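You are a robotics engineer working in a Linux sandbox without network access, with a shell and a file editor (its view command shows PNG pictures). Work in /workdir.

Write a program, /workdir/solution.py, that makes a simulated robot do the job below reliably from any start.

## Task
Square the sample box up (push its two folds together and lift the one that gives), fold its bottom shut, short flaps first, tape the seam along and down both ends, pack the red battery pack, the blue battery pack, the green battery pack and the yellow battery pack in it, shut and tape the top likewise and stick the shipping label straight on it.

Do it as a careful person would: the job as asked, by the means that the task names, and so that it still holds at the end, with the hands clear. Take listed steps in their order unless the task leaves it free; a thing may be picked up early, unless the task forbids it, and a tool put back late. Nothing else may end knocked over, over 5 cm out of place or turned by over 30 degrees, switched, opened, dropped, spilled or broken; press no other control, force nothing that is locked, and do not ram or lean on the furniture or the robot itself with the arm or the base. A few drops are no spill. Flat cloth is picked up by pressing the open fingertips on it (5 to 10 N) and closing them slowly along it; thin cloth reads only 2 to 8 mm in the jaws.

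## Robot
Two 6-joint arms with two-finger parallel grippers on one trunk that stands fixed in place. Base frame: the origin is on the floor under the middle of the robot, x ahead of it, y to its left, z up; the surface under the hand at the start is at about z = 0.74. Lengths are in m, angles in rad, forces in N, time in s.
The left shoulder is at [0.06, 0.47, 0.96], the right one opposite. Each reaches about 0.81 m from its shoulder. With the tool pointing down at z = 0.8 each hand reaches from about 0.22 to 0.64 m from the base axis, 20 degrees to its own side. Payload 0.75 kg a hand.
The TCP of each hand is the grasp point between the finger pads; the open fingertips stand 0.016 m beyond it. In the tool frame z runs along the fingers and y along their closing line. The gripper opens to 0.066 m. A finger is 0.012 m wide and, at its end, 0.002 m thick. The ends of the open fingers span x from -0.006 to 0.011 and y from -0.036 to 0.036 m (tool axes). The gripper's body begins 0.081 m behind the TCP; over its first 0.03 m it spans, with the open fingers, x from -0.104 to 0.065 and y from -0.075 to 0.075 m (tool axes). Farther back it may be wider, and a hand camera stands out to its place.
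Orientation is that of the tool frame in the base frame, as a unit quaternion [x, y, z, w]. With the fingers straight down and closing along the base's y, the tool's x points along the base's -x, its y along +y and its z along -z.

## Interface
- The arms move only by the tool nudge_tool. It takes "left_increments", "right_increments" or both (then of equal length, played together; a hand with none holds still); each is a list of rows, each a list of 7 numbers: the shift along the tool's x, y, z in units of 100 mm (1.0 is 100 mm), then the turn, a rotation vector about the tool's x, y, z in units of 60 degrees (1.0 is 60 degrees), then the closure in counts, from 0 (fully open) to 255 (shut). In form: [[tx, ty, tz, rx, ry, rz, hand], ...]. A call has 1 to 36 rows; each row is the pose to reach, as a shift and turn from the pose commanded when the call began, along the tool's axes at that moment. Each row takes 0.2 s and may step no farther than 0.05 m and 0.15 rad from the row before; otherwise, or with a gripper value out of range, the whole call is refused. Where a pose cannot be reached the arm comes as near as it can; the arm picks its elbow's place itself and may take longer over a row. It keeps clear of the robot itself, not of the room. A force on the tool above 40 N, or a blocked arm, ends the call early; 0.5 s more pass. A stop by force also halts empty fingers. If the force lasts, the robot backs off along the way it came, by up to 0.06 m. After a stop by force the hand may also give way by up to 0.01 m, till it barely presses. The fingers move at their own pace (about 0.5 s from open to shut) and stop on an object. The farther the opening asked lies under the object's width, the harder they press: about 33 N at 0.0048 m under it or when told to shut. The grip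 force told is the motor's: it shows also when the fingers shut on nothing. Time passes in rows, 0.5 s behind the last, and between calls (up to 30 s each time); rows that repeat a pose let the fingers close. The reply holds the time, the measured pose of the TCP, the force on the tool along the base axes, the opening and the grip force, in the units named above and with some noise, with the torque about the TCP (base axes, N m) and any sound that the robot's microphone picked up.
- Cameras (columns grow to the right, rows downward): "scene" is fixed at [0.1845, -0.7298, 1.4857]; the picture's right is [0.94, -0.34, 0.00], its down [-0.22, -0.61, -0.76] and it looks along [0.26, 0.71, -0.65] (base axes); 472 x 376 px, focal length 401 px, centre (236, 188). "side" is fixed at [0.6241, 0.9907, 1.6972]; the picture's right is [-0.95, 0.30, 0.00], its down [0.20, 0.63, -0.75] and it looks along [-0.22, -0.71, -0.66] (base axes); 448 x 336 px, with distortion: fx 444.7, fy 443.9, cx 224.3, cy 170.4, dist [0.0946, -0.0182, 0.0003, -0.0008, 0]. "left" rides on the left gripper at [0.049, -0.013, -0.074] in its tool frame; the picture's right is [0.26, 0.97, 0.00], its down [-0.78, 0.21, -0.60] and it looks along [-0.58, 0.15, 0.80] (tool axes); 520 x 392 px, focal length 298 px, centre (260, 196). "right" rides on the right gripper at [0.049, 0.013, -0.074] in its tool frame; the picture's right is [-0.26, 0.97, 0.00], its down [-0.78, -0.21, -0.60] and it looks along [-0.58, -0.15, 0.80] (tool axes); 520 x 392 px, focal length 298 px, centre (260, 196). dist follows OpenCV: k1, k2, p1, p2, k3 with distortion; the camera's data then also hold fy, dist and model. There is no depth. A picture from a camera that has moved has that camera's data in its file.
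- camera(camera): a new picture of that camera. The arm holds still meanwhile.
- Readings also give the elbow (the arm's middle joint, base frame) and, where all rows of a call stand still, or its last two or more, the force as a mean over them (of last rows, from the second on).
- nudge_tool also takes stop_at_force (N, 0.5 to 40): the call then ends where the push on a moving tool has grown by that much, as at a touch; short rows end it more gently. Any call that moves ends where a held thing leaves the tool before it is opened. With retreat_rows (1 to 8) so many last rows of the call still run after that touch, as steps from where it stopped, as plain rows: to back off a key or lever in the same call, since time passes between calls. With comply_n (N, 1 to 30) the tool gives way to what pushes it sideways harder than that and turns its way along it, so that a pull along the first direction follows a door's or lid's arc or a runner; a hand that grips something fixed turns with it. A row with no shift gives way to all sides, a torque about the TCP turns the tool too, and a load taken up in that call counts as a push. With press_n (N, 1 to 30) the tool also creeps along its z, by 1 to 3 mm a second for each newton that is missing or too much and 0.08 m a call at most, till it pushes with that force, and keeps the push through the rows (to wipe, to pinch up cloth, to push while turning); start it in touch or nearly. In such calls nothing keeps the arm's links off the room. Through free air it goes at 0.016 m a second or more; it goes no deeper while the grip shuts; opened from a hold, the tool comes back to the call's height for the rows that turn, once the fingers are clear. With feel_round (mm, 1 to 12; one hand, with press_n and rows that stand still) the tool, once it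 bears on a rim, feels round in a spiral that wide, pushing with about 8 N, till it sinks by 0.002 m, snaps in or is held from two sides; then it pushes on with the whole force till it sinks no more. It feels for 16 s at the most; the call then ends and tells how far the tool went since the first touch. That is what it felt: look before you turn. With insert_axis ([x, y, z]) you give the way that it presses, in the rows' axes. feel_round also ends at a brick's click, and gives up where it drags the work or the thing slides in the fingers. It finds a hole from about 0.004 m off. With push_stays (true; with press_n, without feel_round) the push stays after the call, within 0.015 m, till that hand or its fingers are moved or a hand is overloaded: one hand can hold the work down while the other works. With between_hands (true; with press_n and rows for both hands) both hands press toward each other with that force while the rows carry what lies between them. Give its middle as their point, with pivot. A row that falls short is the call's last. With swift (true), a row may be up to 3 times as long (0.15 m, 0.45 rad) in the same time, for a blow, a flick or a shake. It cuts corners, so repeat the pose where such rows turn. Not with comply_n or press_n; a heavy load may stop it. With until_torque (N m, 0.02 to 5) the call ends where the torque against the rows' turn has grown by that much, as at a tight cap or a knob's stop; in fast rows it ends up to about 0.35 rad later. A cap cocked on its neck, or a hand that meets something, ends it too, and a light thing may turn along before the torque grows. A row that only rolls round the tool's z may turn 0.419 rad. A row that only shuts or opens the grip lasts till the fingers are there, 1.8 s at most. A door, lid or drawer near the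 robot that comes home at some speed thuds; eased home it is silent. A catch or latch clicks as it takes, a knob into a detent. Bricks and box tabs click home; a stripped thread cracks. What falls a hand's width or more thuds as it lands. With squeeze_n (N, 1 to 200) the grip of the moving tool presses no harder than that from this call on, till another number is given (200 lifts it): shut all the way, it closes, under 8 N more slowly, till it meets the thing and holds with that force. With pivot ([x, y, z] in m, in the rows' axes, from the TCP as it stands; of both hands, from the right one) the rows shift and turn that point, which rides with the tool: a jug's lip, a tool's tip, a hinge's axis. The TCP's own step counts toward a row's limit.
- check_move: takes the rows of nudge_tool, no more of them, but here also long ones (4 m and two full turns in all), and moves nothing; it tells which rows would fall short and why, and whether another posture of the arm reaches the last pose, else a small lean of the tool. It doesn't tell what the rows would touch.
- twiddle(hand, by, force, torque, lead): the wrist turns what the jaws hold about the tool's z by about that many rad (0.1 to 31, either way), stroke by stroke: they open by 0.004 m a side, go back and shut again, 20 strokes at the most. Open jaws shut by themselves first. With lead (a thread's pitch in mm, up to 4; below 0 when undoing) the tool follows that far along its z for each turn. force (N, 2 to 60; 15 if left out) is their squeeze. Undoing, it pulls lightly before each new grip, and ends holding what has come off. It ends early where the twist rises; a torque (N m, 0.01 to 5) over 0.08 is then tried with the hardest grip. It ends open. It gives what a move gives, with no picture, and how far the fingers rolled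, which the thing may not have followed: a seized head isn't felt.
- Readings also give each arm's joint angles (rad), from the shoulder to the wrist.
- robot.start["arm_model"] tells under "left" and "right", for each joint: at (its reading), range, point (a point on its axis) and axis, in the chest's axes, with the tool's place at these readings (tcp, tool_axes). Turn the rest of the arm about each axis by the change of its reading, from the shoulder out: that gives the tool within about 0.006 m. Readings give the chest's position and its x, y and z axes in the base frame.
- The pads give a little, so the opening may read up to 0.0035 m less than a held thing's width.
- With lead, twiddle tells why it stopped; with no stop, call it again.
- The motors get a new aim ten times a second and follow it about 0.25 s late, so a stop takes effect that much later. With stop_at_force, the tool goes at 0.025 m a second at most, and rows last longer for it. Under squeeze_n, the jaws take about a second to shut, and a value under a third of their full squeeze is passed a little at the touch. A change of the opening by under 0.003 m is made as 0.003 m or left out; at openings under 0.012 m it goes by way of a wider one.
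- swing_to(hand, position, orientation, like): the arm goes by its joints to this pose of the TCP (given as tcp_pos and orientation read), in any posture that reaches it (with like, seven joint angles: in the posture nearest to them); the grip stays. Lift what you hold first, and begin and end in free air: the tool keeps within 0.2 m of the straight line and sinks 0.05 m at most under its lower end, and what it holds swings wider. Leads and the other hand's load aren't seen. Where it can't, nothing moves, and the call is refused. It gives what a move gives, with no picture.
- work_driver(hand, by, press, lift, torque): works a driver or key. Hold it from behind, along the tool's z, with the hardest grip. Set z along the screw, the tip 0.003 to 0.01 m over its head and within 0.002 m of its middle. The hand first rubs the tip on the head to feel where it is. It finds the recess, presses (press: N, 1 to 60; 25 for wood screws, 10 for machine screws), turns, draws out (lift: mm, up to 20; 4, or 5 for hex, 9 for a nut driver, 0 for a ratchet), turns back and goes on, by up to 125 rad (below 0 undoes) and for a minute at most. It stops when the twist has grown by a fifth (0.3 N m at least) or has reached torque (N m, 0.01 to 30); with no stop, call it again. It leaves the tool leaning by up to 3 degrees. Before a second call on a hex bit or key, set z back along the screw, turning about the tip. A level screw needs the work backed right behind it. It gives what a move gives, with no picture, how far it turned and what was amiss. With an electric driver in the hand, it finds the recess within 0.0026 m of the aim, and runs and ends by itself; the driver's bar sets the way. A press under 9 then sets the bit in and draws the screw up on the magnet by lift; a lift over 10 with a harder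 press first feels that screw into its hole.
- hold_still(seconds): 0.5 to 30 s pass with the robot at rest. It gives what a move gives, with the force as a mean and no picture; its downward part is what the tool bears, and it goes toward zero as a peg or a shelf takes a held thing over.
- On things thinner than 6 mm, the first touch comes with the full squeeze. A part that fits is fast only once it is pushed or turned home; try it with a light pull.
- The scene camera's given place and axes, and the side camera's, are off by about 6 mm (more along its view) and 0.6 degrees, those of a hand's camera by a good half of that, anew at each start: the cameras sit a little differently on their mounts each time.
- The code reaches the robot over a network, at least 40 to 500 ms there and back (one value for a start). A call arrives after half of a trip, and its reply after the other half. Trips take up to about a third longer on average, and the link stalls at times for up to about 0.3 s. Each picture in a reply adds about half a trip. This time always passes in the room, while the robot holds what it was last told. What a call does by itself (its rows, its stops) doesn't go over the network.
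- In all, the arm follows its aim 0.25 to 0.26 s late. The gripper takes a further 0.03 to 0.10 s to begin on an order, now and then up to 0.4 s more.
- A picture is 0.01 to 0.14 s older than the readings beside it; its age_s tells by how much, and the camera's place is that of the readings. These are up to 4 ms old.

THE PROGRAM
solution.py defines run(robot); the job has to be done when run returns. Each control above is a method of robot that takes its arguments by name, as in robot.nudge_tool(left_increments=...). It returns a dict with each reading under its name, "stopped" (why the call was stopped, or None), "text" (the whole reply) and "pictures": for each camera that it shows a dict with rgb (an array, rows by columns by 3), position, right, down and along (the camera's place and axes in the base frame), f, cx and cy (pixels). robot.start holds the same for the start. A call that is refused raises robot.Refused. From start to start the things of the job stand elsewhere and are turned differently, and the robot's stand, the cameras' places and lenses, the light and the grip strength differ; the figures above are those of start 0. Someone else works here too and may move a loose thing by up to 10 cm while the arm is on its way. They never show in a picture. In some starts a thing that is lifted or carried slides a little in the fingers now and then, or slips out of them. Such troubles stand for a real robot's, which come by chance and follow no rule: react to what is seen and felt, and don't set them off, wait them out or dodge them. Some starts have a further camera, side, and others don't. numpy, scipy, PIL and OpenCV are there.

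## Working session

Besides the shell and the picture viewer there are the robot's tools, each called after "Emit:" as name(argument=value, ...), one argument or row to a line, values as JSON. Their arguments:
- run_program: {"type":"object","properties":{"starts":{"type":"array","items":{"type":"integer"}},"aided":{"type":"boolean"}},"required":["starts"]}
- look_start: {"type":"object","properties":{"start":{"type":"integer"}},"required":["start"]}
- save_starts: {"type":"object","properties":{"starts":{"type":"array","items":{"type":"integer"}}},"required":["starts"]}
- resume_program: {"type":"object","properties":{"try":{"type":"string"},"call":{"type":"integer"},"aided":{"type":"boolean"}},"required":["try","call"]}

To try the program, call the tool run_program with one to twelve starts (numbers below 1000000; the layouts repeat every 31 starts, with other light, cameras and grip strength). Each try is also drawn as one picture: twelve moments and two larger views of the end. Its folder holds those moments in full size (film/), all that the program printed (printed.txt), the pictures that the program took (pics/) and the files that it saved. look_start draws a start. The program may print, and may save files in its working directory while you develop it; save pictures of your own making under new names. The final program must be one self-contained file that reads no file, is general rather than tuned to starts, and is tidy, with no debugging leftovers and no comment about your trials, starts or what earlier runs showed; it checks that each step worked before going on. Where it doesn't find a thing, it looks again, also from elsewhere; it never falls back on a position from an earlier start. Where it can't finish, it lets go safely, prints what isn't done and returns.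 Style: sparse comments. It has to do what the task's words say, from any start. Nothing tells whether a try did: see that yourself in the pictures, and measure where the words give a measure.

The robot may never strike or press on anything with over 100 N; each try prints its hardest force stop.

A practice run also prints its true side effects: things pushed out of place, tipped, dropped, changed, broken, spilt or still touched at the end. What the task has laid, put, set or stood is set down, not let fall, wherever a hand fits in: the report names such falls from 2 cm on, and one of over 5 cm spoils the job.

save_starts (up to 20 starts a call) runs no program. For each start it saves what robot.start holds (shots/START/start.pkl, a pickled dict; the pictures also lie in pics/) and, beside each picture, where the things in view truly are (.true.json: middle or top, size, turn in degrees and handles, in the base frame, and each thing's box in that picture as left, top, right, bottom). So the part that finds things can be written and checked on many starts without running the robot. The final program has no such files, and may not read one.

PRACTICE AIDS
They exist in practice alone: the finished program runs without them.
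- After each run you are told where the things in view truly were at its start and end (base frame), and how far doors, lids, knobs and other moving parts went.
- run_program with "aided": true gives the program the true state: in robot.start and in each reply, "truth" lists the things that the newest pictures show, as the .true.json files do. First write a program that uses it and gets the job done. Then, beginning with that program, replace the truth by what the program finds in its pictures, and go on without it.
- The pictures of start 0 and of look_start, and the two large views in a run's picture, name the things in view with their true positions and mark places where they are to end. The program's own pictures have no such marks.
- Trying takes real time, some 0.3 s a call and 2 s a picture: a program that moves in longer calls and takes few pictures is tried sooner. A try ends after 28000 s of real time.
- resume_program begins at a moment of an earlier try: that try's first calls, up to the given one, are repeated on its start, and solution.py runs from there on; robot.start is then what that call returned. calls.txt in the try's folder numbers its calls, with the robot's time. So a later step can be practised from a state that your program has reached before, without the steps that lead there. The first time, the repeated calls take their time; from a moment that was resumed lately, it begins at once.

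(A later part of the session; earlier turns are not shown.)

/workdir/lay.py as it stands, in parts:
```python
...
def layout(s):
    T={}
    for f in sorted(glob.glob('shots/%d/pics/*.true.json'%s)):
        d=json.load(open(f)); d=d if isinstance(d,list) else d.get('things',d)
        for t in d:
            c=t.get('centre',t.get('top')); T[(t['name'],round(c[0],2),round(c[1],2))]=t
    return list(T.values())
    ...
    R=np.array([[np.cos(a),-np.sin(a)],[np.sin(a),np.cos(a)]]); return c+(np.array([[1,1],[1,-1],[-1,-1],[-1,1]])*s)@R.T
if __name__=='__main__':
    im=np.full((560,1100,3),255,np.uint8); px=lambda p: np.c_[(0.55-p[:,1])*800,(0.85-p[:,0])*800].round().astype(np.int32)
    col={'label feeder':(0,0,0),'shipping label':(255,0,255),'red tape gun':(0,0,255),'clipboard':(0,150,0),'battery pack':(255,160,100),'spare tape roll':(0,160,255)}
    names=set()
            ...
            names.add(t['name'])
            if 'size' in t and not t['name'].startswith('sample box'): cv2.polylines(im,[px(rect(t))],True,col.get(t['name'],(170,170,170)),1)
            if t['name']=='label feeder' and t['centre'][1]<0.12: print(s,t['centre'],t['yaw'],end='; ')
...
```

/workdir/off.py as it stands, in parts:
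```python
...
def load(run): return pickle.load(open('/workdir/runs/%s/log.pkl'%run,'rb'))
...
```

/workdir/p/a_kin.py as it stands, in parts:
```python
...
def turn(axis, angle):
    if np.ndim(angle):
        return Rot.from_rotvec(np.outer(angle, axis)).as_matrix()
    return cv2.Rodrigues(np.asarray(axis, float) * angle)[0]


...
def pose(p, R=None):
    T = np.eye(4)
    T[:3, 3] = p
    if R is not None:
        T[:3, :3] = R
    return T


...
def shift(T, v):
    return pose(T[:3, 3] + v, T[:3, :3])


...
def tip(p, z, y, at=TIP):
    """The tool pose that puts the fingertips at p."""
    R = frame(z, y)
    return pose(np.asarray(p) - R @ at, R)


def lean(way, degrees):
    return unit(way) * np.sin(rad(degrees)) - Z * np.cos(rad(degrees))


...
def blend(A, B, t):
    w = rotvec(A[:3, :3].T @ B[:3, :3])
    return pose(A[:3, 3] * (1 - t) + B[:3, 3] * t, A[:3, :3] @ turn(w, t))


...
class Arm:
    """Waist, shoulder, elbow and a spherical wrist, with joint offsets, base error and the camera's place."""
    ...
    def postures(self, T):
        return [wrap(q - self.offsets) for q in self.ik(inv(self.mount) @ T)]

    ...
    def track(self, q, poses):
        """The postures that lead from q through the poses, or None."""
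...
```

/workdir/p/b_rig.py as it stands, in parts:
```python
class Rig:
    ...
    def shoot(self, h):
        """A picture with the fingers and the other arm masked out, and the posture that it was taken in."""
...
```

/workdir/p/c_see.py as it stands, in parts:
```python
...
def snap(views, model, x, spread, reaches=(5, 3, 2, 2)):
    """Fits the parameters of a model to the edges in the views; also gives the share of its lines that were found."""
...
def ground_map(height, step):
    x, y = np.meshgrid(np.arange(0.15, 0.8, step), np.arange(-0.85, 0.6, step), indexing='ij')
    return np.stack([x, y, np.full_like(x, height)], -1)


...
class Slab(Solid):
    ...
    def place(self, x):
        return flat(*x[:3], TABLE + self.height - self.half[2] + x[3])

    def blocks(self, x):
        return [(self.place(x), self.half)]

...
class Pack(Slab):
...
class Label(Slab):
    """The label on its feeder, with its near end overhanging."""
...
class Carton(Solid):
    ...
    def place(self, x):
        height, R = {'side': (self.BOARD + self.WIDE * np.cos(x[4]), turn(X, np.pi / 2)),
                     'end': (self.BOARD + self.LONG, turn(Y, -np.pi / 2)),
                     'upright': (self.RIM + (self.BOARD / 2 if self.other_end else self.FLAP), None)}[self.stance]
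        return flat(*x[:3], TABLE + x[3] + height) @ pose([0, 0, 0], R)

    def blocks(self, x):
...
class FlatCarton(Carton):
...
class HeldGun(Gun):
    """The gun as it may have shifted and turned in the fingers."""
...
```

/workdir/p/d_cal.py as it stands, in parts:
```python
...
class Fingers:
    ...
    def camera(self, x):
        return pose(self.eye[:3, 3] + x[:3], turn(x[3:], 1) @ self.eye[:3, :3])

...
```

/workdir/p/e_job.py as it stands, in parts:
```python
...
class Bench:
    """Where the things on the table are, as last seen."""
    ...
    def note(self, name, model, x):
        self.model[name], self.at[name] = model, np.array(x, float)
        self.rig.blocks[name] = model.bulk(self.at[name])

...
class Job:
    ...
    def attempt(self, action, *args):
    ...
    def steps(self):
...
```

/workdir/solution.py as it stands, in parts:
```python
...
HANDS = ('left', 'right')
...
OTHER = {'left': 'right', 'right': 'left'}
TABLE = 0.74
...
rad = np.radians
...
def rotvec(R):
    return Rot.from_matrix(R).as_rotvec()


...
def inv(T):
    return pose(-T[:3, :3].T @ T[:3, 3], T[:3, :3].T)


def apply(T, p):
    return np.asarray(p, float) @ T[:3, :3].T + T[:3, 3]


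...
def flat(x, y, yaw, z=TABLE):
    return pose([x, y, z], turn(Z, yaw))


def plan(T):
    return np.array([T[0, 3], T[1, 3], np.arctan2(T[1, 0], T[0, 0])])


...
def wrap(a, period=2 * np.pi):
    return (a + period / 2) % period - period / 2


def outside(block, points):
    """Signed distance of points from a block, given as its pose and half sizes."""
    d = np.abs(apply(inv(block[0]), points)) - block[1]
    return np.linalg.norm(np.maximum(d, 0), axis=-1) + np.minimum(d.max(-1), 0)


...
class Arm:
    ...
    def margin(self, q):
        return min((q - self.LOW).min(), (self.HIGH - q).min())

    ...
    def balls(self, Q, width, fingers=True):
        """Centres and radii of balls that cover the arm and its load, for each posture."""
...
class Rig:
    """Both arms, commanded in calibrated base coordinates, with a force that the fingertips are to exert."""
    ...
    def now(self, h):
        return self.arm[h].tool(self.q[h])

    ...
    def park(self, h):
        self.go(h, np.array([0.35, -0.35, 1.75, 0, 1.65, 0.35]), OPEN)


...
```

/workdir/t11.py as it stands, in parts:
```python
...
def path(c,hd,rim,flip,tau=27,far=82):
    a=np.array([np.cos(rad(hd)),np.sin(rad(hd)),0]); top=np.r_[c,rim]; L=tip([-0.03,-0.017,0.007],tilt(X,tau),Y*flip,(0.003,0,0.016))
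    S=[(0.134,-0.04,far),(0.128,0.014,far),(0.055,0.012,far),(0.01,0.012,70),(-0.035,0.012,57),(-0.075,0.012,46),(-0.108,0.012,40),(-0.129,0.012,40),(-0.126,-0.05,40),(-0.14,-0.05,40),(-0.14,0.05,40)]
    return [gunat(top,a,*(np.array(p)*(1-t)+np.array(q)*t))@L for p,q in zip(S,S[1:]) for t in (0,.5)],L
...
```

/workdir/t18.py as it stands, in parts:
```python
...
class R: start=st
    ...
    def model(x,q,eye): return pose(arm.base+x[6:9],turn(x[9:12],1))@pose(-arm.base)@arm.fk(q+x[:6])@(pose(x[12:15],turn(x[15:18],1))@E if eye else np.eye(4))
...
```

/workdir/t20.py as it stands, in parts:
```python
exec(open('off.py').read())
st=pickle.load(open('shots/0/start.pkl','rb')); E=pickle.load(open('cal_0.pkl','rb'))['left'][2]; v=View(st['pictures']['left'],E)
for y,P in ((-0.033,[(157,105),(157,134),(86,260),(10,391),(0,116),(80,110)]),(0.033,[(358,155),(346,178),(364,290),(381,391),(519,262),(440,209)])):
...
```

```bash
        if self.find_box(*guesses) or abs(bench.at['box'][4]) > rad(8):
            raise Trouble('the box is not square')

    def move_box(self, model, goal, angle, hold=np.zeros(3)):
        """Takes the box between both hands, tips it away from the robot by the angle and sets it down at the goal."""
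        rig, bench = self.rig, self.bench
        B, G = bench.place('box'), model.place(goal)
        lengthwise = abs(B[1, 0]) > 0.7
        n = unit((B[:3, 0] if lengthwise else B[:3, 1]) * [1, 1, 0])
        n, half = n * np.sign(n[1]), HALF_LENGTH if lengthwise else HALF_WIDTH
        c = B[:3, 3] + B[:3, :3] @ hold
        spin = wrap(goal[2] - np.arctan2(n[1], n[0]), np.pi / 2)
        end = G[:3, 3] + turn(Z, spin) @ turn(n, angle) @ (c - B[:3, 3])

        def motion(p, t):
            return pose(p, turn(Z, spin * t) @ turn(n, angle * t)) @ pose(-c)

        high = TABLE + 0.172
        motions = [motion([0.355, c[1] + (end[1] - c[1]) * t, high], t) for t in np.linspace(0, 1, 7)] if angle else \
            [motion(c + (end - c) * t + 0.003 * Z, t) for t in np.linspace(0, 1, 5)]
        motions = [motion(c + 0.012 * Z * bool(angle), 0), *motions, motion(end + (0.012 if angle else 0.003) * Z, 1)]
        down, d = motion(end, 1), lean(np.cross(n, Z), 60 if angle else 20)
        holds, paths = {}, {}
        for h, k in SIDE.items():
            holds[h] = []
            for slant, flip in product((25, 33, 40), (1, -1)):
                z = d * np.sin(rad(slant)) - k * n * np.cos(rad(slant))
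                point = np.array([0.009 if frame(z, flip * np.cross(d, n))[:, 0] @ n * k < 0 else -0.003, 0, 0.016])
                holds[h].append((tip(c + k * n * half, z, flip * np.cross(d, n), point), point))
            paths[h] = [[shift(T, k * n * 0.04 + Z * 0.1), T, *[M @ T for M in motions], down @ T] for T, _ in holds[h]]
        taken, T = self.both(paths, OPEN), {}
        for h in HANDS:
            T[h], rig.arm[h].point = holds[h][taken[h]]

        def squeezed(M):
            return {h: (M @ T[h], -7 * k * M[:3, :3] @ n) for h, k in SIDE.items()}

        rig.follow({h: shift(T[h], k * n * 0.012) for h, k in SIDE.items()})
        rig.settle(*HANDS, near=0.002)
        rig.follow({h: [T[h], squeezed(np.eye(4))[h]] for h in HANDS}, step=0.005)
        rig.follow({h: [squeezed(M)[h] for M in motions] for h in HANDS}, step=0.012, swing=0.07)
        n = down[:3, :3] @ n
        for h in HANDS:
            rig.steer(h, n)
        rig.follow(squeezed(down), step=0.004, rest=1)
        rig.follow({h: [shift(down @ T[h], k * n * y + Z * z) for y, z in ((0, 0), (0.015, 0), (0.05, 0.1))]
                    for h, k in SIDE.items()}, step=0.012)
        for h in HANDS:
            rig.arm[h].point = TIP
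        if self.find_box((model, goal), *[(bench.model['box'], bench.at['box'])] * bool(angle)):
            raise Trouble('the box did not turn')

    def stand_up(self):
        self.move_box(Carton('upright'), np.r_[FOLD_STATION, np.zeros(6)], np.pi / 2)

    def lay_on_end(self):
        self.move_box(Carton('end', 90), np.r_[0.35, self.at('box')[1], 0, np.zeros(6)], np.pi / 2, -0.015 * Z)

    def set_upright(self):
        self.move_box(Carton('upright', 90), np.r_[self.station(), np.zeros(6)], np.pi / 2, -0.015 * Z)

    def station(self):
        """The place for packing, shifted if the tape gun would come near the label feeder."""
        spots = PACK_STATION + np.outer(np.arange(-4, 5) * 0.01, Y)
        heads = np.array([apply(flat(*x), dots((0.02, 0.035), 0.01) + X * (HALF_LENGTH + 0.035)) for x in spots])
        room = self.bench.room(heads, ('box', 'gun') + PACKS).min(1)
        return spots[np.argmin(np.abs(spots - PACK_STATION)[:, 1] + 3 * np.maximum(0, 0.012 - room))]

    def turn_box(self):
        """Turns the standing box by one long flap until its seam runs toward the robot."""
        rig, h = self.rig, 'right'
        for _ in range(3):
            top, a, b = self.rim()
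            here = self.at('box')
            goal = np.r_[TAPE_STATION[:2], here[2] + wrap(TAPE_STATION[2] - here[2] - 0.7, np.pi) + 0.7]
            if (np.abs(here - goal) < [0.015, 0.02, 0.08]).all():
                return
            side = b * np.sign(b @ [-1, -1, 0])
            angle = rad(self.flaps()[0 if side @ b > 0 else 1])
            T = tip(top + side * (0.0768 - 0.05 * np.sin(angle)) + Z * 0.05, -Z, -side)
            way = [up(flat(*x), 0.002) @ inv(flat(*here)) @ T for x in np.linspace(here, goal, 9)]
            rig.park('left')
            rig.enter(h, [[up(T, 0.06), T, *way]], 110, skip=['box'])
            rig.follow({h: up(T, 0.035)})
            rig.settle(h)
            rig.follow({h: T}, step=0.01)
            rig.jaws(h, SHUT)
            rig.follow({h: way}, step=0.008, swing=0.06)
            rig.settle(h, tries=1)
            rig.jaws(h, 110)
            rig.follow({h: up(way[-1], 0.06)})
            model, x = self.expect()
            self.find_box((model, np.r_[TAPE_STATION, x[3:] if abs(goal[2]) < 1.6 else x[[3, 4, 6, 5, 8, 7]]]))
        raise Trouble('the box does not turn')

    def fold_short_flaps(self):
        """Both are bent far in, so that they stay down."""
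        rig = self.rig
        top, a, b = self.rim()
        top, ends = top - Z * (Carton.RIM - Carton.LOW_RIM), {'left': a, 'right': -a}

        def press(h, angle):
            e, radius = ends[h], np.interp(angle, [60, 130], [0.055, 0.042])
            n = e * np.cos(rad(angle)) + Z * np.sin(rad(angle))
            z = lean(-e, np.interp(angle, [95, 145], [20, 4]))
            if e[0] > 0.7:
                z = a * np.tan(rad(np.interp(angle, [0, 90, 130], [8, 0, -3]))) - Z
                z = z - b * np.tan(rad(np.interp(angle, [0, 60, 130], [32, 24, 14])))
            p = top + e * 0.1118 + (Z * np.cos(rad(angle)) - e * np.sin(rad(angle))) * radius + n * 0.003
            return tip(p, z, a), -n * 0.16 / radius

        first = max(0, self.flaps()[2:].min() - 10)
        self.both({h: [[shift(press(h, first)[0], e * 0.018 + Z * (0.03 + first / 1500)), press(h, 90)[0], press(h, 152)[0]]]
                   for h, e in ends.items()}, SHUT)
        rig.follow({h: shift(press(h, first)[0], e * 0.014) for h, e in ends.items()})
        rig.settle(*HANDS, near=0.002)
        rig.follow({h: [press(h, angle) for angle in np.linspace(first, 90, 7)] for h in HANDS}, step=0.008)
        for h in HANDS:
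            rig.steer(h, Z)
        rig.follow({h: [press(h, angle) for angle in np.linspace(100, 152, 6)] for h in HANDS}, step=0.008, rest=2)
        rig.follow({h: [press(h, 125)[0], press(h, 100)[0], shift(press(h, 90)[0], Z * 0.1 + k * Y * 0.04)]
                    for h, k in SIDE.items()}, step=0.01)
        self.find_box(self.expect(short=90))
        if self.flaps()[2:].min() < 70:
            raise Trouble('a short flap stands up again')

    def on_long_flap(self, h, angle, outer, slant):
        """The tool pose with the fingertips on the outer or inner face of a long flap, and the way to push."""
        top, a, b = self.rim()
        e = SIDE[h] * b
        n = (e * np.cos(rad(angle)) + Z * np.sin(rad(angle))) * (1 if outer else -1)
        p = top + e * 0.0768 + (Z * np.cos(rad(angle)) - e * np.sin(rad(angle))) * 0.055 + n * (0.002 if outer else 0.004)
        return tip(p, lean(-e, slant), b), -n

    def fold_long_flaps(self):
        rig, first = self.rig, self.flaps()[:2].min()

        def press(h, angle, force=None):
            T, way = self.on_long_flap(h, angle, True, np.interp(angle, [-45, 0, 60], [55, 35, 30]))
            return T, way * (5 * np.clip((angle - first) / 60 + 0.1, 0, 1) if force is None else force)

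        def off(h, y, z):
            return shift(press(h, first)[0], SIDE[h] * self.rim()[2] * y + Z * z)

        self.both({h: [[off(h, 0.05, 0.04), press(h, first)[0], press(h, 90)[0]]] for h in HANDS}, SHUT)
        rig.follow({h: [off(h, 0.04, 0), shift(press(h, first)[0], -0.008 * press(h, first, 1)[1])] for h in HANDS})
        rig.settle(*HANDS, near=0.002)
        rig.follow({h: [press(h, angle) for angle in np.linspace(first, 80, 13)] + [press(h, 90), press(h, 90, 11)]
                    for h in HANDS}, step=0.008, rest=1)
        rig.follow({h: [press(h, angle)[0] for angle in (85, 65, 45)] + [shift(press(h, 45)[0], Z * 0.06 + k * Y * 0.1)]
                    for h, k in SIDE.items()}, step=0.012)
        self.find_box(self.expect(long=50, short=90))
        if self.flaps()[:2].min() < 38:
            raise Trouble('a long flap stands up again')

    def spread_long_flaps(self):
        rig = self.rig

        def press(h, angle):
            T, way = self.on_long_flap(h, angle, False, np.interp(angle, [-60, 0], [35, 20]))
            return T, way * 4 * np.clip(-angle / 50, 0, 1)

        def inside(h, z):
            return shift(press(h, 0)[0], Z * z - SIDE[h] * self.rim()[2] * 0.012)

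        self.both({h: [[inside(h, 0.05), inside(h, 0), press(h, -85)[0]]] for h in HANDS}, SHUT)
        rig.settle(*HANDS, near=0.002)
        rig.follow({h: [inside(h, 0)] + [press(h, angle) for angle in np.linspace(0, -85, 9)] for h in HANDS},
                   step=0.008, rest=1)
        rig.follow({h: [press(h, -60)[0], press(h, -38)[0], up(press(h, -25)[0], 0.07)] for h in HANDS}, step=0.012)
        self.find_box(self.expect(long=-40))
        if self.flaps()[:2].max() > -25:
            raise Trouble('the long flaps are not spread')

    # ------------------------------------------------------------ tape

    def gun_grip(self):
        """The posture for gripping the gun's handle; the hand may lie a little askew to spare its wrist."""
        arm, G, found = self.rig.arm['right'], self.bench.place('gun'), []
        for tilt, yaw, roll in product((27, 23, 31, 20, 34), (0, 2, -2, 4, -4), (0, 2.5, -2.5)):
            L = tip(HeldGun.PINCH, lean(X, tilt), -Y)
            for q in arm.postures(G @ about(L[:3, 3], turn(Z, rad(yaw)) @ turn(X, rad(roll))) @ L):
                merit = min(arm.margin(q), 0.3) + min(abs(q[4]), 0.12) - 0.3 * (q[3] + q[5] > -1.5)
                found.append((merit - 0.008 * abs(tilt - 27) - 0.015 * abs(yaw) - 0.03 * abs(roll), q, inv(L)))
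        if not found:
            raise Trouble('the tape gun is out of reach')
        return max(found, key=lambda e: e[0])[1:]

    def take_gun(self):
        rig, bench, h = self.rig, self.bench, 'right'
        arm = rig.arm[h]
        for _ in range(3):
            bench.find('gun', hands=[h])
            q, H = self.gun_grip()
            back = -arm.tool(q)[:3, 2]
            rig.go(h, arm.moved(q, back * 0.06 + Z * 0.06), OPEN)
            rig.sweep(h, arm.moved(q, back * 0.045))
            rig.settle(h)
            if bench.unmoved('gun', h):
                break
            rig.sweep(h, arm.moved(q, back * 0.06 + Z * 0.06))
        else:
            raise Trouble('the tape gun is not where it was seen')
        rig.sweep(h, q, grip=60, step=0.008)
        rig.settle(h)
        rig.jaws(h, SHUT)
        self.gun_rest, self.holding[h] = q, self.return_gun
        self.hold_gun(H)
        rig.blocks['gun'] = []
        rig.sweep(h, arm.moved(q, Z * 0.04), step=0.008)
        rig.sweep(h, arm.moved(q, Z * 0.14), step=0.015)

    def hold_gun(self, H):
        arm = self.rig.arm['right']
        if not 0.016 < self.rig.width['right'] < 0.028:
            raise Trouble('the tape gun is not in the fingers')
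        self.gun = H
        arm.carry(np.c_[apply(H, Gun.BALLS[:, :3]), Gun.BALLS[:, 3]], 4.0, apply(H, [0.02, 0, 0.025]))
        arm.point = apply(H, Gun.ROLLER)

    def measure_gun(self):
        view = self.rig.shoot('right')[0]
        view.place = self.rig.arm['right'].eye
        model = HeldGun(self.gun)
        x, share = snap([view], model, np.zeros(6), model.spread, (25, 15, 8, 5, 3))
        self.hold_gun(model.place(x))

    def return_gun(self):
        rig, h = self.rig, 'right'
        arm, q = rig.arm[h], self.gun_rest
        self.holding.pop(h, None)
        if rig.width[h] > 0.012:
            rig.go(h, arm.moved(q, Z * 0.14), step=0.025)
            rig.sweep(h, arm.moved(q, Z * 0.015), step=0.015)
            rig.settle(h)
            rig.sweep(h, arm.moved(q, Z * 0.001), step=0.004)
        arm.carry()
        arm.point = TIP
        rig.jaws(h, 60)
        rig.sweep(h, arm.moved(rig.goal[h], 0.06 * (Z - rig.aim(h)[:3, 2])), step=0.02)
        self.bench.note('gun', self.bench.model['gun'], self.bench.at['gun'])

    def tape(self):
        """One strip: up the far end, along the seam while the left hand holds the flaps, and down the near end."""
        rig, h, radius, force = self.rig, 'right', 0.012, 6
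        top, a, b = self.rim()
        top, W = top + Z * Carton.BOARD / 2, HALF_LENGTH + radius

        def roll(d, z, pitch, along=0.0, down=0.0):
            R = turn(b, rad(pitch)) @ np.column_stack([a, Z, -b])
            return pose(top + a * d + Z * z - R @ Gun.ROLLER, R) @ inv(self.gun), a * along - Z * down

        def run(*stations, step=0.004, rest=0, pressing=None):
            rig.follow({h: [roll(*station) for station in stations]}, step=step, swing=0.06, rest=rest)
            if pressing is None:
                rig.settle(h, tries=2, near=0.0015)
            else:
                rig.steer(h, pressing)

        def astride(z):
            return tip(top - a * 0.015 + Z * z, lean(a, 40), b, [-0.003, 0, 0.016])

        def beside(k, y, z):
            return tip(top + b * y + Z * z, lean(-b, 40), k * a)

        rig.park('left')
        self.take_gun()
        start = shift(roll(0.14, 0.09, 55)[0], -b * 0.2)
        postures = [q for q in rig.arm[h].postures(start) if q[4] < 0]
        if not postures:
            raise Trouble('the seam is out of reach')
        rig.go(h, postures[0], step=0.025)
        self.measure_gun()
        rig.enter('left', [[astride(0.07), astride(0)]], OPEN, skip=['box'])
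        rig.settle('left', near=0.002)
        rig.follow({'left': [astride(0.045), (astride(0.015), -6 * Z)]}, step=0.008)
        rig.steer('left', Z)
        rig.follow({'left': [(astride(0), -10 * Z), (astride(0), -15 * Z)]}, step=0.006)
        run((0.14, 0.07, 80), (W + 0.008, 0.03, 82), step=0.02)
        run((W + 0.007, -0.036, 82), step=0.008)
        run((W, -0.036, 82), (W, -0.036, 82, -force), rest=2, pressing=a)
        for z in (-0.022, -0.008):
            run((W, z, 82, -force, -1), step=0.003, pressing=a)
        run((W, -0.006, 82), (W, radius + 0.002, 82))
        run((W - 0.017, radius + 0.003, 82))
        run((W - 0.017, radius, 82), (W - 0.017, radius, 82, 0, force), rest=1, pressing=Z)
        for d in (0.085, 0.055):
            run((d, radius, 82, -1, force), step=0.005, pressing=Z)
        rig.follow({'left': [astride(0.005), shift(astride(0.04), -a * 0.02)]}, step=0.01)
        k, q, _ = rig.choose('left', [[beside(k, 0.09, 0.04), beside(k, 0.056, 0)] for k in (1, -1)], skip=['box', h])
        k = (1, -1)[k]
        rig.sweep('left', q, grip=OPEN)
        rig.follow({'left': beside(k, 0.056, 0.02)})
        rig.settle('left', tries=1, near=0.002)
        rig.follow({'left': [beside(k, 0.056, 0.002), (beside(k, 0.056, 0.002), -12 * Z)]}, step=0.006)
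        for d, pitch in ((0.04, 55), (0.01, 30), (-0.03, 30), (-0.07, 32), (-0.108, 35)):
            run((d, radius, pitch, -1, force), step=0.006, pressing=Z)
        run((-0.11, radius, 35), (-W - 0.003, radius, 35), (-W - 0.003, -0.008, 35))
        run((-W, -0.008, 35), (-W, -0.008, 35, force), rest=1, pressing=a)
        for z in (-0.026, -0.045):
            run((-W, z, 35, force, 1), pressing=a)
        rig.follow({h: [roll(-W, -0.045, 35), roll(-W - 0.008, -0.041, 35), roll(-W - 0.012, 0.085, 35)]}, step=0.01)
        rig.follow({'left': [beside(k, 0.056, 0.01), beside(k, 0.17, 0.1)]})
        rig.follow({h: shift(roll(-0.03, 0.1, 30)[0], -b * 0.1)})
        self.bench.note('box', *self.expect(long=90))
        self.return_gun()
        self.find_box()
        if self.flaps()[:2].min() < 80:
            raise Trouble('the tape does not hold the flaps')

    # ------------------------------------------------------------ label

    def label_paths(self, box):
        """Ways to draw the label off its feeder and lay it on the box, left of the seam or right of it."""
        L, options = self.bench.place('label'), []
        top = flat(*box, self.rim()[0][2] + Carton.BOARD / 2)
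        for h, k in product(HANDS, (1, -1)):
            A = L @ tip([-0.048, 0, 0], lean(X, 65), k * Z)
            draw = [shift(A, Z * z - L[:3, 0] * d) for d, z in ((0.04, 0.06), (0.03, 0), (0, 0), (0.015, 0.01), (0.04, 0.03),
                                                                (0.08, 0.05), (0.12, 0.11))]
            lay = [top @ tip([d, SIDE[h] * 0.03, z], lean(X, 63), k * Z)
                   for d, z in ((-0.031, 0.1), (-0.031, 0.065), (-0.039, 0.045), (-0.045, 0.02), (-0.048, 0.007))]
            options.append((h, draw + lay[:1], 0, lay, top @ pose(SIDE[h] * 0.03 * Y)))
        return options

    def make_way_for_label(self):
        bench = self.bench
        bench.find('label', hands=[self.nearer(bench.place('label')[:3, 3])])
        model, x = self.expect()
        for dy in (0, -0.04, 0.04, -0.08, 0.08, -0.12, 0.12, -0.16, -0.2, -0.24):
            goal = np.r_[x[:2] + [0, dy], x[2:]]
            points = apply(flat(*goal[:3]), dots((HALF_LENGTH, HALF_WIDTH + 0.015)))
            if dy and min(bench.bareness(points[points[:, 0] > 0.3]).min(), bench.room(points, ('box',) + PACKS).min()) < 0.005:
                continue
            bench.note('box', model, goal)
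            option, _ = self.easiest(self.label_paths(goal[:3]), ['label'])
            bench.note('box', model, x)
            if option and self.rig.room(option[0], self.rig.arm[option[0]].postures(option[1][2]), TABLE,
                                        skip=('label', 'box', *HANDS)).max() > -1:
                return dy and self.move_box(model, goal, 0)
        raise Trouble('the label is out of reach')

    def stick_label(self):
        rig, bench = self.rig, self.bench
        option, q = self.easiest(self.label_paths(self.at('box')), ['label'])
        if not option:
            raise Trouble('the label is out of reach')
        h, draw, _, lay, goal = option
        other = OTHER[h]
        rig.park(other)
        rig.go(h, q, 175)
        rig.follow({h: draw[1]})
        rig.settle(h)
        rig.follow({h: draw[2]}, step=0.008)
        rig.settle(h)
        rig.jaws(h, SHUT)
        rig.follow({h: draw[3:]}, step=0.008)
        rig.settle(h)
        rig.follow({h: lay[1:]}, step=0.005)
        rig.settle(h, tries=1)

        def dab(k, slant, d, y, z):
            return goal @ tip([d, y, z], lean(SIDE[h] * Y, slant), k * X)

        ways = list(product((1, -1), (15, 30, 45)))
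        way = ways[rig.enter(other, [[dab(*way, 0.035, 0, 0.06), dab(*way, 0.04, 0, 0), dab(*way, -0.045, 0, 0)] for way in ways],
                             SHUT, [slant / 30 for _, slant in ways], ['box', h])]

        def press(d, y):
            rig.follow({other: [dab(*way, d, y, 0.012), dab(*way, d, y, 0), (dab(*way, d, y, 0), -7 * Z)]}, step=0.008, rest=1)

        def lift(d, y):
            rig.follow({other: [dab(*way, d, y, 0), dab(*way, d, y, 0.012)]})

        press(0.04, 0)
        lift(0.04, 0)
        press(0, 0)
        rig.jaws(h, 215)
        rig.follow({h: [shift(lay[-1], goal[:3, 0] * d + Z * z) for d, z in ((-0.012, 0), (-0.03, 0.008), (-0.045, 0.06))]},
                   step=0.005)
        lift(0, 0)
        rig.park(h)
        for d, y in ((-0.025, 0), (-0.046, 0), (-0.046, 0.025), (-0.046, -0.025), (0.045, -0.025), (0.045, 0.025)):
            press(d, y)
            lift(d, y)
        rig.follow({other: dab(*way, 0.035, 0, 0.07)})
        rig.blocks['feeder'] = rig.blocks['label']
        bench.find('label', (Label(goal[2, 3] - TABLE), np.r_[plan(goal), 0]), hands=[h])
        if abs(wrap(self.at('label')[2] - plan(goal)[2], np.pi)) > rad(10):
            print('the label is not straight')

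    def steps(self):
        def closing(end):
            return [('fold the short %s flaps' % end, self.fold_short_flaps),
                    *[('turn the box for taping', self.turn_box)] * (end == 'bottom'),
                    ('fold the long %s flaps' % end, self.fold_long_flaps), ('tape the ' + end, self.tape)]

        return [('find the things', self.bench.survey), ('clear the place for the box', self.clear_station),
                ('bring the box to its place', self.bring_box), ('fetch the far packs', self.fetch_far_packs),
                ('square the box up', self.square), ('stand the box bottom up', self.stand_up), *closing('bottom'),
                ('tip the box on its end', self.lay_on_end), ('set the box upright', self.set_upright),
                ('spread the top flaps', self.spread_long_flaps),
                *[('pack the %s battery pack' % name, self.pack, name) for name in PACKS], *closing('top'),
                ('make way for the label', self.make_way_for_label), ('stick the label on', self.stick_label)]
E
python3 -c "exec(open('off.py').read())"
```

```text
(no output)
```

```bash
cd /workdir; df -h . | tail -1; du -sh runs; cat > p/dev.py <<'E'


# ================= dev harness
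import pickle, time, traceback, copy, io, sys
np.set_printoptions(suppress=True, linewidth=200, precision=4)
LOG = []; FINDS = []; CFG = dict(resume=None, stop=99, fix=True, snaps=True)
class Spy:
    def __init__(self, robot):
        self.r = robot; self.start = robot.start; self.Refused = robot.Refused; self.n = 0; self.truth = []; self.rig=None; self.gauge=np.eye(4)
    def __getattr__(self, name):
        if name.startswith('__'): raise AttributeError(name)
        def call(**k):
            r = getattr(self.r, name)(**k); self.n += 1
            if name=='camera' and r.get('truth'): self.truth += [dict(t,n=self.n) for t in r['truth']]
            g=self.rig; f=sys._getframe(1); where=[]
            while f and f.f_code.co_name not in ('main','attempt'): where.append('%s:%d'%(f.f_code.co_name,f.f_lineno)); f=f.f_back
            LOG.append(dict(n=self.n, call=name, args=k, where=where[::-1], reply={a:b for a,b in r.items() if a not in('text','pictures')}, **({} if g is None else dict(goal={h:g.goal[h].copy() for h in HANDS}, push=dict(g.push)))))
            if name!='camera':
                extra=[l for l in r['text'].split('\n') if not l.startswith(('time','left','right','chest','stops so far','heard: rip'))]
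                if extra: print('   [%d]'%self.n, where[::-1][:2], ' | '.join(extra)[:200])
            return r
        return call
def true_state(T, name, model, x, gauge):
    """parameters from the truth, in the calibrated frame"""
    x=np.array(x,float); P=lambda p: apply(gauge,p); dy=plan(gauge)[2]
    if name!='box':
        tn={'gun':'red tape gun','label':'shipping label'}.get(name,'battery pack'); c=[t for t in T if t['name']==tn]
        if not c: return None
        n=max(t['n'] for t in c) if tn!='battery pack' else 0
        t=min([t for t in c if t['n']>=n],key=lambda t:np.linalg.norm(P(t['centre'])-model.place(x)[:3,3])); x[:2]=P(t['centre'])[:2]
        yaw=rad(t['yaw']+(90 if name=='label' else 0))+dy; x[2]+=wrap(yaw-x[2],2*np.pi if name=='gun' else np.pi)
        x[3]=t['centre'][2]-TABLE-(0.029 if name=='gun' else model.height-model.half[2]); return x
    D={t['name'][11:]:t for t in T if t['name'].startswith('sample box')}
    def pts(x,flip):
        Bk=model.blocks(x); out={}
        for k,n in enumerate(np.array(['back','front','right','left'])[flip[0]]):
            W,half=Bk[3*k]; out['' if n=='front' else n+' wall']=('centre',W[:3,3],None)
            for j,(e,en) in enumerate(zip((1,-1),flip[1])): out['%s %s flap'%(n,en)]=('pivot',apply(W,[0,0,e*half[2]]),5+k if j==0 else None)
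        return out
    best=None
    for flip in product(([0,1,2,3],[1,0,3,2],[1,0,2,3],[0,1,3,2]),(['bottom','top'],['top','bottom'])):
        ks=[k for k in pts(x,flip) if k in D]
        if len(ks)<3: return None
        def res(p):
            o=pts(np.r_[p,x[5:]],flip); return np.r_[np.concatenate([o[k][1]-P(D[k][o[k][0]]) for k in ks]),(p-x[:5])*[0,0,1e-3,0,1e-3]]
        r=least_squares(res,x[:5],max_nfev=8)
        if abs(r.x[2]-x[2])<0.8 and (best is None or r.cost<best[0].cost): best=r,flip,ks
    if best is None: return None
    r,flip,ks=best; x[:5]=r.x; o=pts(x,flip)
    for k in range(5,9): x[k]=np.nan
    for k in ks:
        if o[k][2]: x[o[k][2]]=rad(D[k]['now'])
    if np.abs(r.fun).max()>0.004: print('      truth fits badly %.3f'%np.abs(r.fun).max())
    return x
def packv(views): return [(cv2.imencode('.png',v.rgb)[1],v.f,v.middle,v.place,np.packbits(v.free>0.5)) for v in views]
def fmt(x): return ' '.join('%.1f'%v for v in np.r_[x[:2]*1000,np.degrees(x[2]),x[3]*1000,np.degrees(x[4:])])
_find=Bench.find
def find(self,name,*guesses,hands=HANDS):
    spy=self.rig.robot; n0=spy.n; gs=guesses or [(self.model[name],self.at[name])]; seen=[]
    def watch(*a):
        v=Bench.watch(self,*a); seen.append(v); return v
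    self.watch=watch; k=None
    try: k=_find(self,name,*guesses,hands=hands)
    finally:
        del self.watch
        T=[t for t in spy.truth if t['n']>n0]; model,x=(self.model[name],self.at[name]) if k is not None else gs[0]
        tx=true_state(T,name,model,x,spy.gauge) if T else None
        FINDS.append(dict(n=spy.n,name=name,guesses=gs,views=[packv(v) for v in seen],k=k,x=x,true=tx,T=T))
        sc=snap(seen[-1],model,x,model.spread,(2,))[1] if seen else 0
        print('  [%d] %s k=%s looks=%d share %.2f at %s'%(spy.n,name,k,len(seen),sc,fmt(x)), '' if tx is None else '| err '+fmt(x-tx))
    if CFG['fix'] and tx is not None:
        tx=np.where(np.isnan(tx),x,tx); e=np.abs(x-tx)
        if e[:2].max()>0.005 or e[2]>0.04 or (e[4:]>0.15).any(): print('      FIXED'); self.note(name,model,tx)
    return k
Bench.find=find
_unmoved=Bench.unmoved
def unmoved(self,name,h):
    rig=self.rig; shoot=rig.shoot; got=[]
    rig.shoot=lambda h: got.append(shoot(h)) or got[-1]
    try: ok=_unmoved(self,name,h)
    finally: del rig.shoot
    m,b=self.model[name],self.at[name]; x,sh=snap([got[0][0]],m,b,m.spread*0.3,(12,8,5,3,3))
    FINDS.append(dict(n=rig.robot.n,name=name,guesses=[(m,b)],views=[packv([got[0][0]])],k='near',x=x,true=None))
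    print('  [%d] near %s %s share %.2f moved %s'%(rig.robot.n,name,ok,sh,fmt((x-b)[:4])))
    return ok
Bench.unmoved=unmoved
_measure=Job.measure_gun
def measure_gun(self):
    rig=self.rig; shoot=rig.shoot; got=[]; H=self.gun; n0=rig.robot.n
    rig.shoot=lambda h: got.append(shoot(h)) or got[-1]
    try: _measure(self)
    finally: del rig.shoot
    D=inv(H)@self.gun; s='  [%d] in hand: roller %s turn %s'%(rig.robot.n,((apply(D,Gun.ROLLER)-Gun.ROLLER)*1000).round(1),np.degrees(rotvec(D[:3,:3])).round(1))
    if rig.robot.truth:
        rig.robot.camera(camera='side' if 'side' in CFG['cams'] else 'scene')
        for t in [t for t in rig.robot.truth if t['n']>n0 and t['name']=='red tape gun'][-1:]:
            G=inv(rig.now('right')@self.gun)@rig.robot.gauge; s+=' true: centre %s handle %s'%(((apply(G,t['centre'])-[0,0,0.029])*1000).round(),((apply(G,t['handles'][0])-[-0.094,-0.0175,0.029])*1000).round())
    FINDS.append(dict(n=rig.robot.n,name='held',H=H,H2=self.gun,views=[packv([got[0][0]])],k='held')); print(s)
Job.measure_gun=measure_gun
_scan=Bench.scan
def scan(self):
    shots=_scan(self); self.rig.robot.shots=shots; return shots
Bench.scan=scan
def after_survey(job,spy):
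    b=job.bench; P=[];Q=[]
    for name in PACKS+('gun','label'):
        tx=true_state(spy.truth,name,b.model[name],b.at[name],np.eye(4))
        if tx is not None and np.linalg.norm((tx-b.at[name])[:2])<0.02: P.append(tx[:2]); Q.append(b.at[name][:2])
    if P:
        P=np.c_[P,np.full(len(P),TABLE)]; Q=np.c_[Q,np.full(len(Q),TABLE)]
        r=least_squares(lambda p:(apply(flat(*p,0),P)-Q).ravel(),np.zeros(3),loss='soft_l1',f_scale=0.001); spy.gauge=flat(*r.x,0); print('  gauge',((apply(spy.gauge,[.4,0,0])-[.4,0,0])*1000).round(1),'%.2f'%np.degrees(r.x[2]))
    V=[v for *_,v in spy.shots]
    for name in b.at:
        m=b.model[name]; tx=true_state(spy.truth,name,m,b.at[name],spy.gauge) if spy.truth else None
        print('  %s share %.2f at %s'%(name,snap(V,m,b.at[name],m.spread,(2,))[1],fmt(b.at[name][:4])),'' if tx is None else '| err '+fmt((b.at[name]-tx)[:4]))
    pickle.dump(([(h,q) for h,q,_ in spy.shots],packv(V),job.rig.lens,spy.truth,spy.gauge),open('survey.pkl','wb'))
def checkpoint(job,spy,k):
    job.rig.robot=None; views=job.bench.__dict__.pop('views',None); last=job.rig.last; job.rig.last={a:b for a,b in last.items() if a!='pictures'}
    class P(pickle.Pickler):
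        def persistent_id(self,o): return o.__name__ if isinstance(o,type) and globals().get(o.__name__) is o and o.__module__==Job.__module__ else None
    P(open('ck%02d.pkl'%k,'wb')).dump((job,spy.n,spy.gauge,CFG['cams'])); job.rig.robot=spy; job.bench.views=views
    return P
class U(pickle.Unpickler):
    def persistent_load(self,name): return globals()[name]
class PP(pickle.Pickler):
    def persistent_id(self,o): return o.__name__ if isinstance(o,type) and globals().get(o.__name__) is o and o.__module__==Job.__module__ else None
def main(robot):
    spy=Spy(robot); first=0
    if CFG['resume']:
        run_,first=CFG['resume']; job,spy.n,spy.gauge,CFG['cams']=U(open('/workdir/runs/%s/ck%02d.pkl'%(run_,first),'rb')).load(); job.rig.robot=spy
    else: job=Job(spy); CFG['cams']=list(robot.start['pictures'])
    spy.rig=job.rig
    for k,(text,action,*args) in list(enumerate(job.steps()))[first:CFG['stop']]:
        print('== %d %s [%d] t=%.0f'%(k,text,spy.n,job.rig.last['time'])); checkpoint(job,spy,k)
        try: job.attempt(action,*args)
        finally:
            if CFG['snaps'] and k:
                c='side' if 'side' in CFG['cams'] else 'scene'; cv2.imwrite('s%02d.png'%k,spy.camera(camera=c)['pictures'][c]['rgb'][...,::-1])
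        if k==0: after_survey(job,spy)
    checkpoint(job,spy,k+1)
    for h in HANDS: job.rig.park(h)
    print('DONE t=%.0f'%job.rig.last['time'])
def run(robot):
    try: main(robot)
    except Exception: print(traceback.format_exc(limit=-4))
    finally: PP(open('log.pkl','wb')).dump((LOG,FINDS))
E
cat > mk.sh <<'E'
#!/bin/sh
# usage: mk.sh "python statement that sets CFG"
cd /workdir/p; cat [a-h]_*.py dev.py > ../solution.py; echo "$1" >> ../solution.py; python3 -m py_compile ../solution.py
E
cat > dry.py <<'E'
exec(open('off.py').read()); exec(open('lay.py').read().split("if __name__")[0])
import traceback
class Bot:
    Refused=Exception
    def __init__(s): s.start=pickle.load(open('shots/0/start.pkl','rb'))
def play(self,tracks,grips=None,pushes=None,**o):
    f=sys._getframe(1); where=[]
    while f and f.f_code.co_name not in ('<module>','attempt','dry'): where.append('%s:%d'%(f.f_code.co_name,f.f_lineno)); f=f.f_back
    for h,tr in tracks.items():
        tr=np.array(tr); j=np.abs(np.diff(np.vstack([self.goal[h],tr]),axis=0)).max()
        self.goal[h]=self.q[h]=self.sent[h]=tr[-1]; self.grip[h]=(grips or {}).get(h,self.grip[h])
        self.width[h]=max(0.066*(1-self.grip[h]/255),{'carry':0.0504,'take_gun':0.022,'tape':0.022,'return_gun':0.022}.get(where[-1].split(':')[0],0.0504 if any(w.startswith('carry') for w in where) else 0) if (h=='right' or 'tape' not in where[-1]) else 0)
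        if pushes: self.push[h]=pushes[h][-1]
        if j>0.45: NOTE.append((where[::-1][:2],h,'jump %.2f'%j))
        if self.arm[h].margin(tr)<0.03: NOTE.append((where[::-1][:2],h,'margin %.2f'%self.arm[h].margin(tr)))
    for h,tr in tracks.items():
        c,r=self.arm[h].balls(np.array(tr),self.width[h],False)
        for name,bl in self.blocks.items():
            d=min([(outside(b,c)-r).min() for b in bl],default=1)
            if d<-0.002 and name!='box' and not(name=='gun' and 'gun' in ' '.join(where)): NOTE.append((where[::-1][:2],h,'%s %.3f'%(name,d)))
        c,r=self.arm[h].balls(np.array(tr),self.width[h]); o,s=self.arm[OTHER[h]].balls(np.array(tracks.get(OTHER[h],[self.goal[OTHER[h]]])),self.width[OTHER[h]])
        d=(np.linalg.norm(c[:,:,None]-o[:,None],axis=-1)-r[:,None]-s).min()
        if d<0.003: NOTE.append((where[::-1][:2],h,'other arm %.3f'%d))
    self.rows+=len(tr)+3
Rig.play=play; Rig.shoot=lambda s,h:(None,s.goal[h]); Rig.rows=0
def find(self,name,*g,hands=HANDS):
    m,x=(g or [(self.model[name],self.at[name])])[0]; self.note(name,m,x); self.watch(m,np.array(x,float),hands,0); return 0
Bench.find=find; Bench.unmoved=lambda *a:True; Job.measure_gun=lambda s:None
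def survey(self):
    T=layout(S); g=lambda n:[t for t in T if t['name']==n]
    fs=sorted(glob.glob('runs/*_start*/survey.pkl')); fs=[f for f in fs if int(f.split('start')[1].split('/')[0])%31==S and os.path.exists(f.replace('survey','ck01'))]
    if fs:
        b=U(open(fs[-1].replace('survey','ck01'),'rb')).load()[0].bench; self.bare=b.bare
        for n in b.at: self.note(n,b.model[n],b.at[n])
    else:
        t=(g('sample box') or [dict(centre=[0.42,-0.25],yaw=-90)])[0]; a=rad(t['yaw']); c=np.array(t['centre'][:2])+0.075*np.array([np.cos(a),np.sin(a)])
        self.note('box',FlatCarton(),np.r_[c,a,FlatCarton.REST]); self.note('gun',Gun(),[0.44,min(-0.45,c[1]-0.29),rad(S%7*6-18),0])
        t=g('shipping label')[0]; self.note('label',Label(),[*t['centre'][:2],rad(t['yaw']+90),0]); ly=t['centre'][1]
        for n,t in zip(np.random.default_rng(S).permutation(PACKS),g('battery pack')): self.note(str(n),Pack(str(n)),[*t['centre'][:2],rad(t['yaw']),0])
        cb=(g('clipboard') or [dict(centre=[0.5,ly+0.27])])[0]['centre']; G=ground_map(TABLE,0.005)
        bare=(G[...,0]>cb[0]-0.28)&(G[...,1]<cb[1]+0.1)&(outside((flat(cb[0],cb[1],0),(0.115,0.08,1)),G)>0)&(G[...,0]<0.66)
        self.bare=cv2.distanceTransform(bare.astype(np.uint8),cv2.DIST_L2,5)*0.005
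    self.rig.floor=0.79
    for h in HANDS: self.rig.park(h)
class U(pickle.Unpickler):
    def persistent_load(self,name): return globals()[name]
Bench.survey=survey
for S in map(int,sys.argv[1:]):
    job=Job(Bot()); t0=time.time(); print('#### layout',S)
    for k,(text,action,*args) in enumerate(job.steps()):
        NOTE=[]; t1=time.time()
        try: action(*args); err=None
        except Exception as e: err=traceback.format_exc(limit=-3) if not isinstance(e,Trouble) else str(e)+' '+str([(f.name,f.lineno) for f in traceback.extract_tb(e.__traceback__)[1:4]])
        N={}
        for w,h,s in NOTE: N.setdefault((w[0],h,s.split()[0]),s)
        if N or err or time.time()-t1>25: print(k,text,'%.0fs'%(time.time()-t1),[(a[0],a[1][0],b) for a,b in N.items()],err or '')
        if k==3: print('  packs',[(n[0],*job.at(n)[:2].round(2).tolist(),round(np.degrees(job.at(n)[2])),int(job.bench.model[n].height/0.02)) for n in PACKS])
        if err: break
    print('  %.0f s cpu, %.0f s robot, box'%(time.time()-t0,job.rig.rows*0.2),job.at('box').round(3))
E
python3 dry.py 0
```

```text
/dev/vda        252G  2.6G   79G   4% /
1.1G	runs
#### layout 0
  packs [('r', 0.3, 0.31, -67, 1), ('b', 0.47, 0.15, 0, 1), ('g', 0.33, 0.13, 167, 1), ('y', 0.46, 0.24, 10, 1)]
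9 tape the bottom 0s [] the left hand cannot work at [ 0.34 -0.07  0.92] [('tape', 728), ('enter', 191), ('choose', 187)]
  5 s cpu, 233 s robot, box [ 0.37 -0.07  0.14]
```

```bash
cd /workdir; cat > t25.py <<'E'
exec(open('off.py').read())
L,R=Arm('left'),Arm('right'); H=inv(tip(HeldGun.PINCH,lean(X,27),-Y)); W=HALF_LENGTH+0.012
def mg(arm,path,sign=None):
    best=-1,None
    for q in arm.postures(path[0]):
        if sign and q[4]*sign<0: continue
        P=[blend(A,B,t) for A,B in zip(path,path[1:]) for t in np.linspace(0,1,5)]; Q=arm.track(q,P)
        if Q is not None and arm.margin(Q)>best[0]: best=arm.margin(Q),Q
    return best
for z in (0.9085,0.8346):
  for x,y,hd in product((0.365,),(0.02,-0.015,-0.04,-0.07),(0,4,8,14)):
    top=np.array([x,y,z]); a=turn(Z,rad(hd))@X; b=np.cross(Z,a)
    def roll(d,z,p):
        Rr=turn(b,rad(p))@np.column_stack([a,Z,-b]); return pose(top+a*d+Z*z-Rr@Gun.ROLLER,Rr)@inv(H)
    path=[shift(roll(0.14,0.09,55),-b*0.2)]+[roll(*s) for s in ((0.14,0.07,80),(W+.008,0.03,82),(W,-0.036,82),(W,0.014,82),(0.055,0.012,82),(0.04,.012,55),(0.01,.012,30),(-0.07,.012,32),(-0.11,.012,35),(-W,0.012,35),(-W,-0.045,35),(-W-0.012,0.085,35))]+[shift(roll(-0.03,0.1,30),-b*0.1)]
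    m,Q=mg(R,path,-1); m2,Q2=mg(R,path[2:-1],-1); s='z %.2f y %.3f hd %2d right %.2f/%.2f'%(z,y,hd,m,m2)
    if Q2 is not None: s+=' q4max %.2f j%d'%(Q2[:,4].max(),np.minimum(Q2-R.LOW,R.HIGH-Q2).min(0).argmin())
    for dg in (0,20,40):
        e=turn(Z,rad(-dg))@a; S=lambda z: tip(top-a*0.015+Z*z,lean(e,40),np.cross(Z,e),[-0.003,0,0.016]); s+=' | %.2f'%mg(L,[S(0.07),S(0)])[0]
    print(s)
E
python3 t25.py
```

```text
z 0.91 y 0.020 hd  0 right -1.00/0.23 q4max -0.15 j2 | 0.71 | 0.84 | 0.92
z 0.91 y 0.020 hd  4 right -1.00/-1.00 | 0.68 | 0.81 | 0.90
z 0.91 y 0.020 hd  8 right -1.00/-1.00 | 0.64 | 0.79 | 0.89
z 0.91 y 0.020 hd 14 right -1.00/-1.00 | 0.59 | 0.74 | 0.86
z 0.91 y -0.015 hd  0 right 0.27/0.48 q4max -0.20 j2 | 0.60 | 0.74 | 0.83
z 0.91 y -0.015 hd  4 right -1.00/0.31 q4max -0.28 j2 | 0.56 | 0.71 | 0.81
z 0.91 y -0.015 hd  8 right -1.00/-1.00 | 0.52 | 0.68 | 0.79
z 0.91 y -0.015 hd 14 right -1.00/-1.00 | 0.45 | 0.64 | 0.76
z 0.91 y -0.040 hd  0 right 0.34/0.60 q4max -0.23 j2 | 0.51 | 0.67 | 0.76
z 0.91 y -0.040 hd  4 right 0.22/0.47 q4max -0.32 j2 | 0.47 | 0.64 | 0.74
z 0.91 y -0.040 hd  8 right -1.00/0.30 q4max -0.29 j2 | 0.42 | 0.60 | 0.72
z 0.91 y -0.040 hd 14 right -1.00/-1.00 | 0.22 | 0.55 | 0.69
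z 0.91 y -0.070 hd  0 right -1.00/0.58 q4max -0.27 j5 | 0.35 | 0.57 | 0.68
z 0.91 y -0.070 hd  4 right -1.00/0.52 q4max -0.36 j5 | 0.18 | 0.53 | 0.66
z 0.91 y -0.070 hd  8 right -1.00/0.41 q4max -0.30 j5 | -1.00 | 0.50 | 0.63
z 0.91 y -0.070 hd 14 right -1.00/0.20 q4max 0.10 j2 | -1.00 | 0.43 | 0.59
z 0.83 y 0.020 hd  0 right 0.46/0.50 q4max -0.30 j1 | 0.59 | 0.70 | 0.77
z 0.83 y 0.020 hd  4 right 0.27/0.43 q4max -0.37 j2 | 0.56 | 0.68 | 0.76
z 0.83 y 0.020 hd  8 right -1.00/0.22 q4max -0.40 j2 | 0.53 | 0.66 | 0.74
z 0.83 y 0.020 hd 14 right -1.00/-1.00 | 0.48 | 0.62 | 0.72
z 0.83 y -0.015 hd  0 right 0.58/0.58 q4max -0.36 j1 | 0.49 | 0.62 | 0.69
z 0.83 y -0.015 hd  4 right 0.52/0.53 q4max -0.43 j1 | 0.46 | 0.59 | 0.68
z 0.83 y -0.015 hd  8 right 0.36/0.47 q4max -0.41 j1 | 0.42 | 0.57 | 0.66
z 0.83 y -0.015 hd 14 right -1.00/0.19 q4max -0.30 j2 | 0.36 | 0.52 | 0.63
z 0.83 y -0.040 hd  0 right 0.51/0.63 q4max -0.40 j1 | 0.41 | 0.55 | 0.63
z 0.83 y -0.040 hd  4 right 0.49/0.58 q4max -0.47 j1 | 0.37 | 0.52 | 0.62
z 0.83 y -0.040 hd  8 right 0.49/0.50 q4max -0.41 j2 | 0.33 | 0.49 | 0.60
z 0.83 y -0.040 hd 14 right 0.24/0.40 q4max -0.28 j2 | 0.26 | 0.45 | 0.57
z 0.83 y -0.070 hd  0 right 0.44/0.56 q4max -0.45 j2 | 0.30 | 0.46 | 0.56
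z 0.83 y -0.070 hd  4 right 0.43/0.47 q4max -0.50 j2 | 0.25 | 0.43 | 0.54
z 0.83 y -0.070 hd  8 right 0.40/0.40 q4max -0.40 j2 | 0.19 | 0.40 | 0.52
z 0.83 y -0.070 hd 14 right 0.30/0.30 q4max -0.24 j2 | -1.00 | 0.34 | 0.49
```

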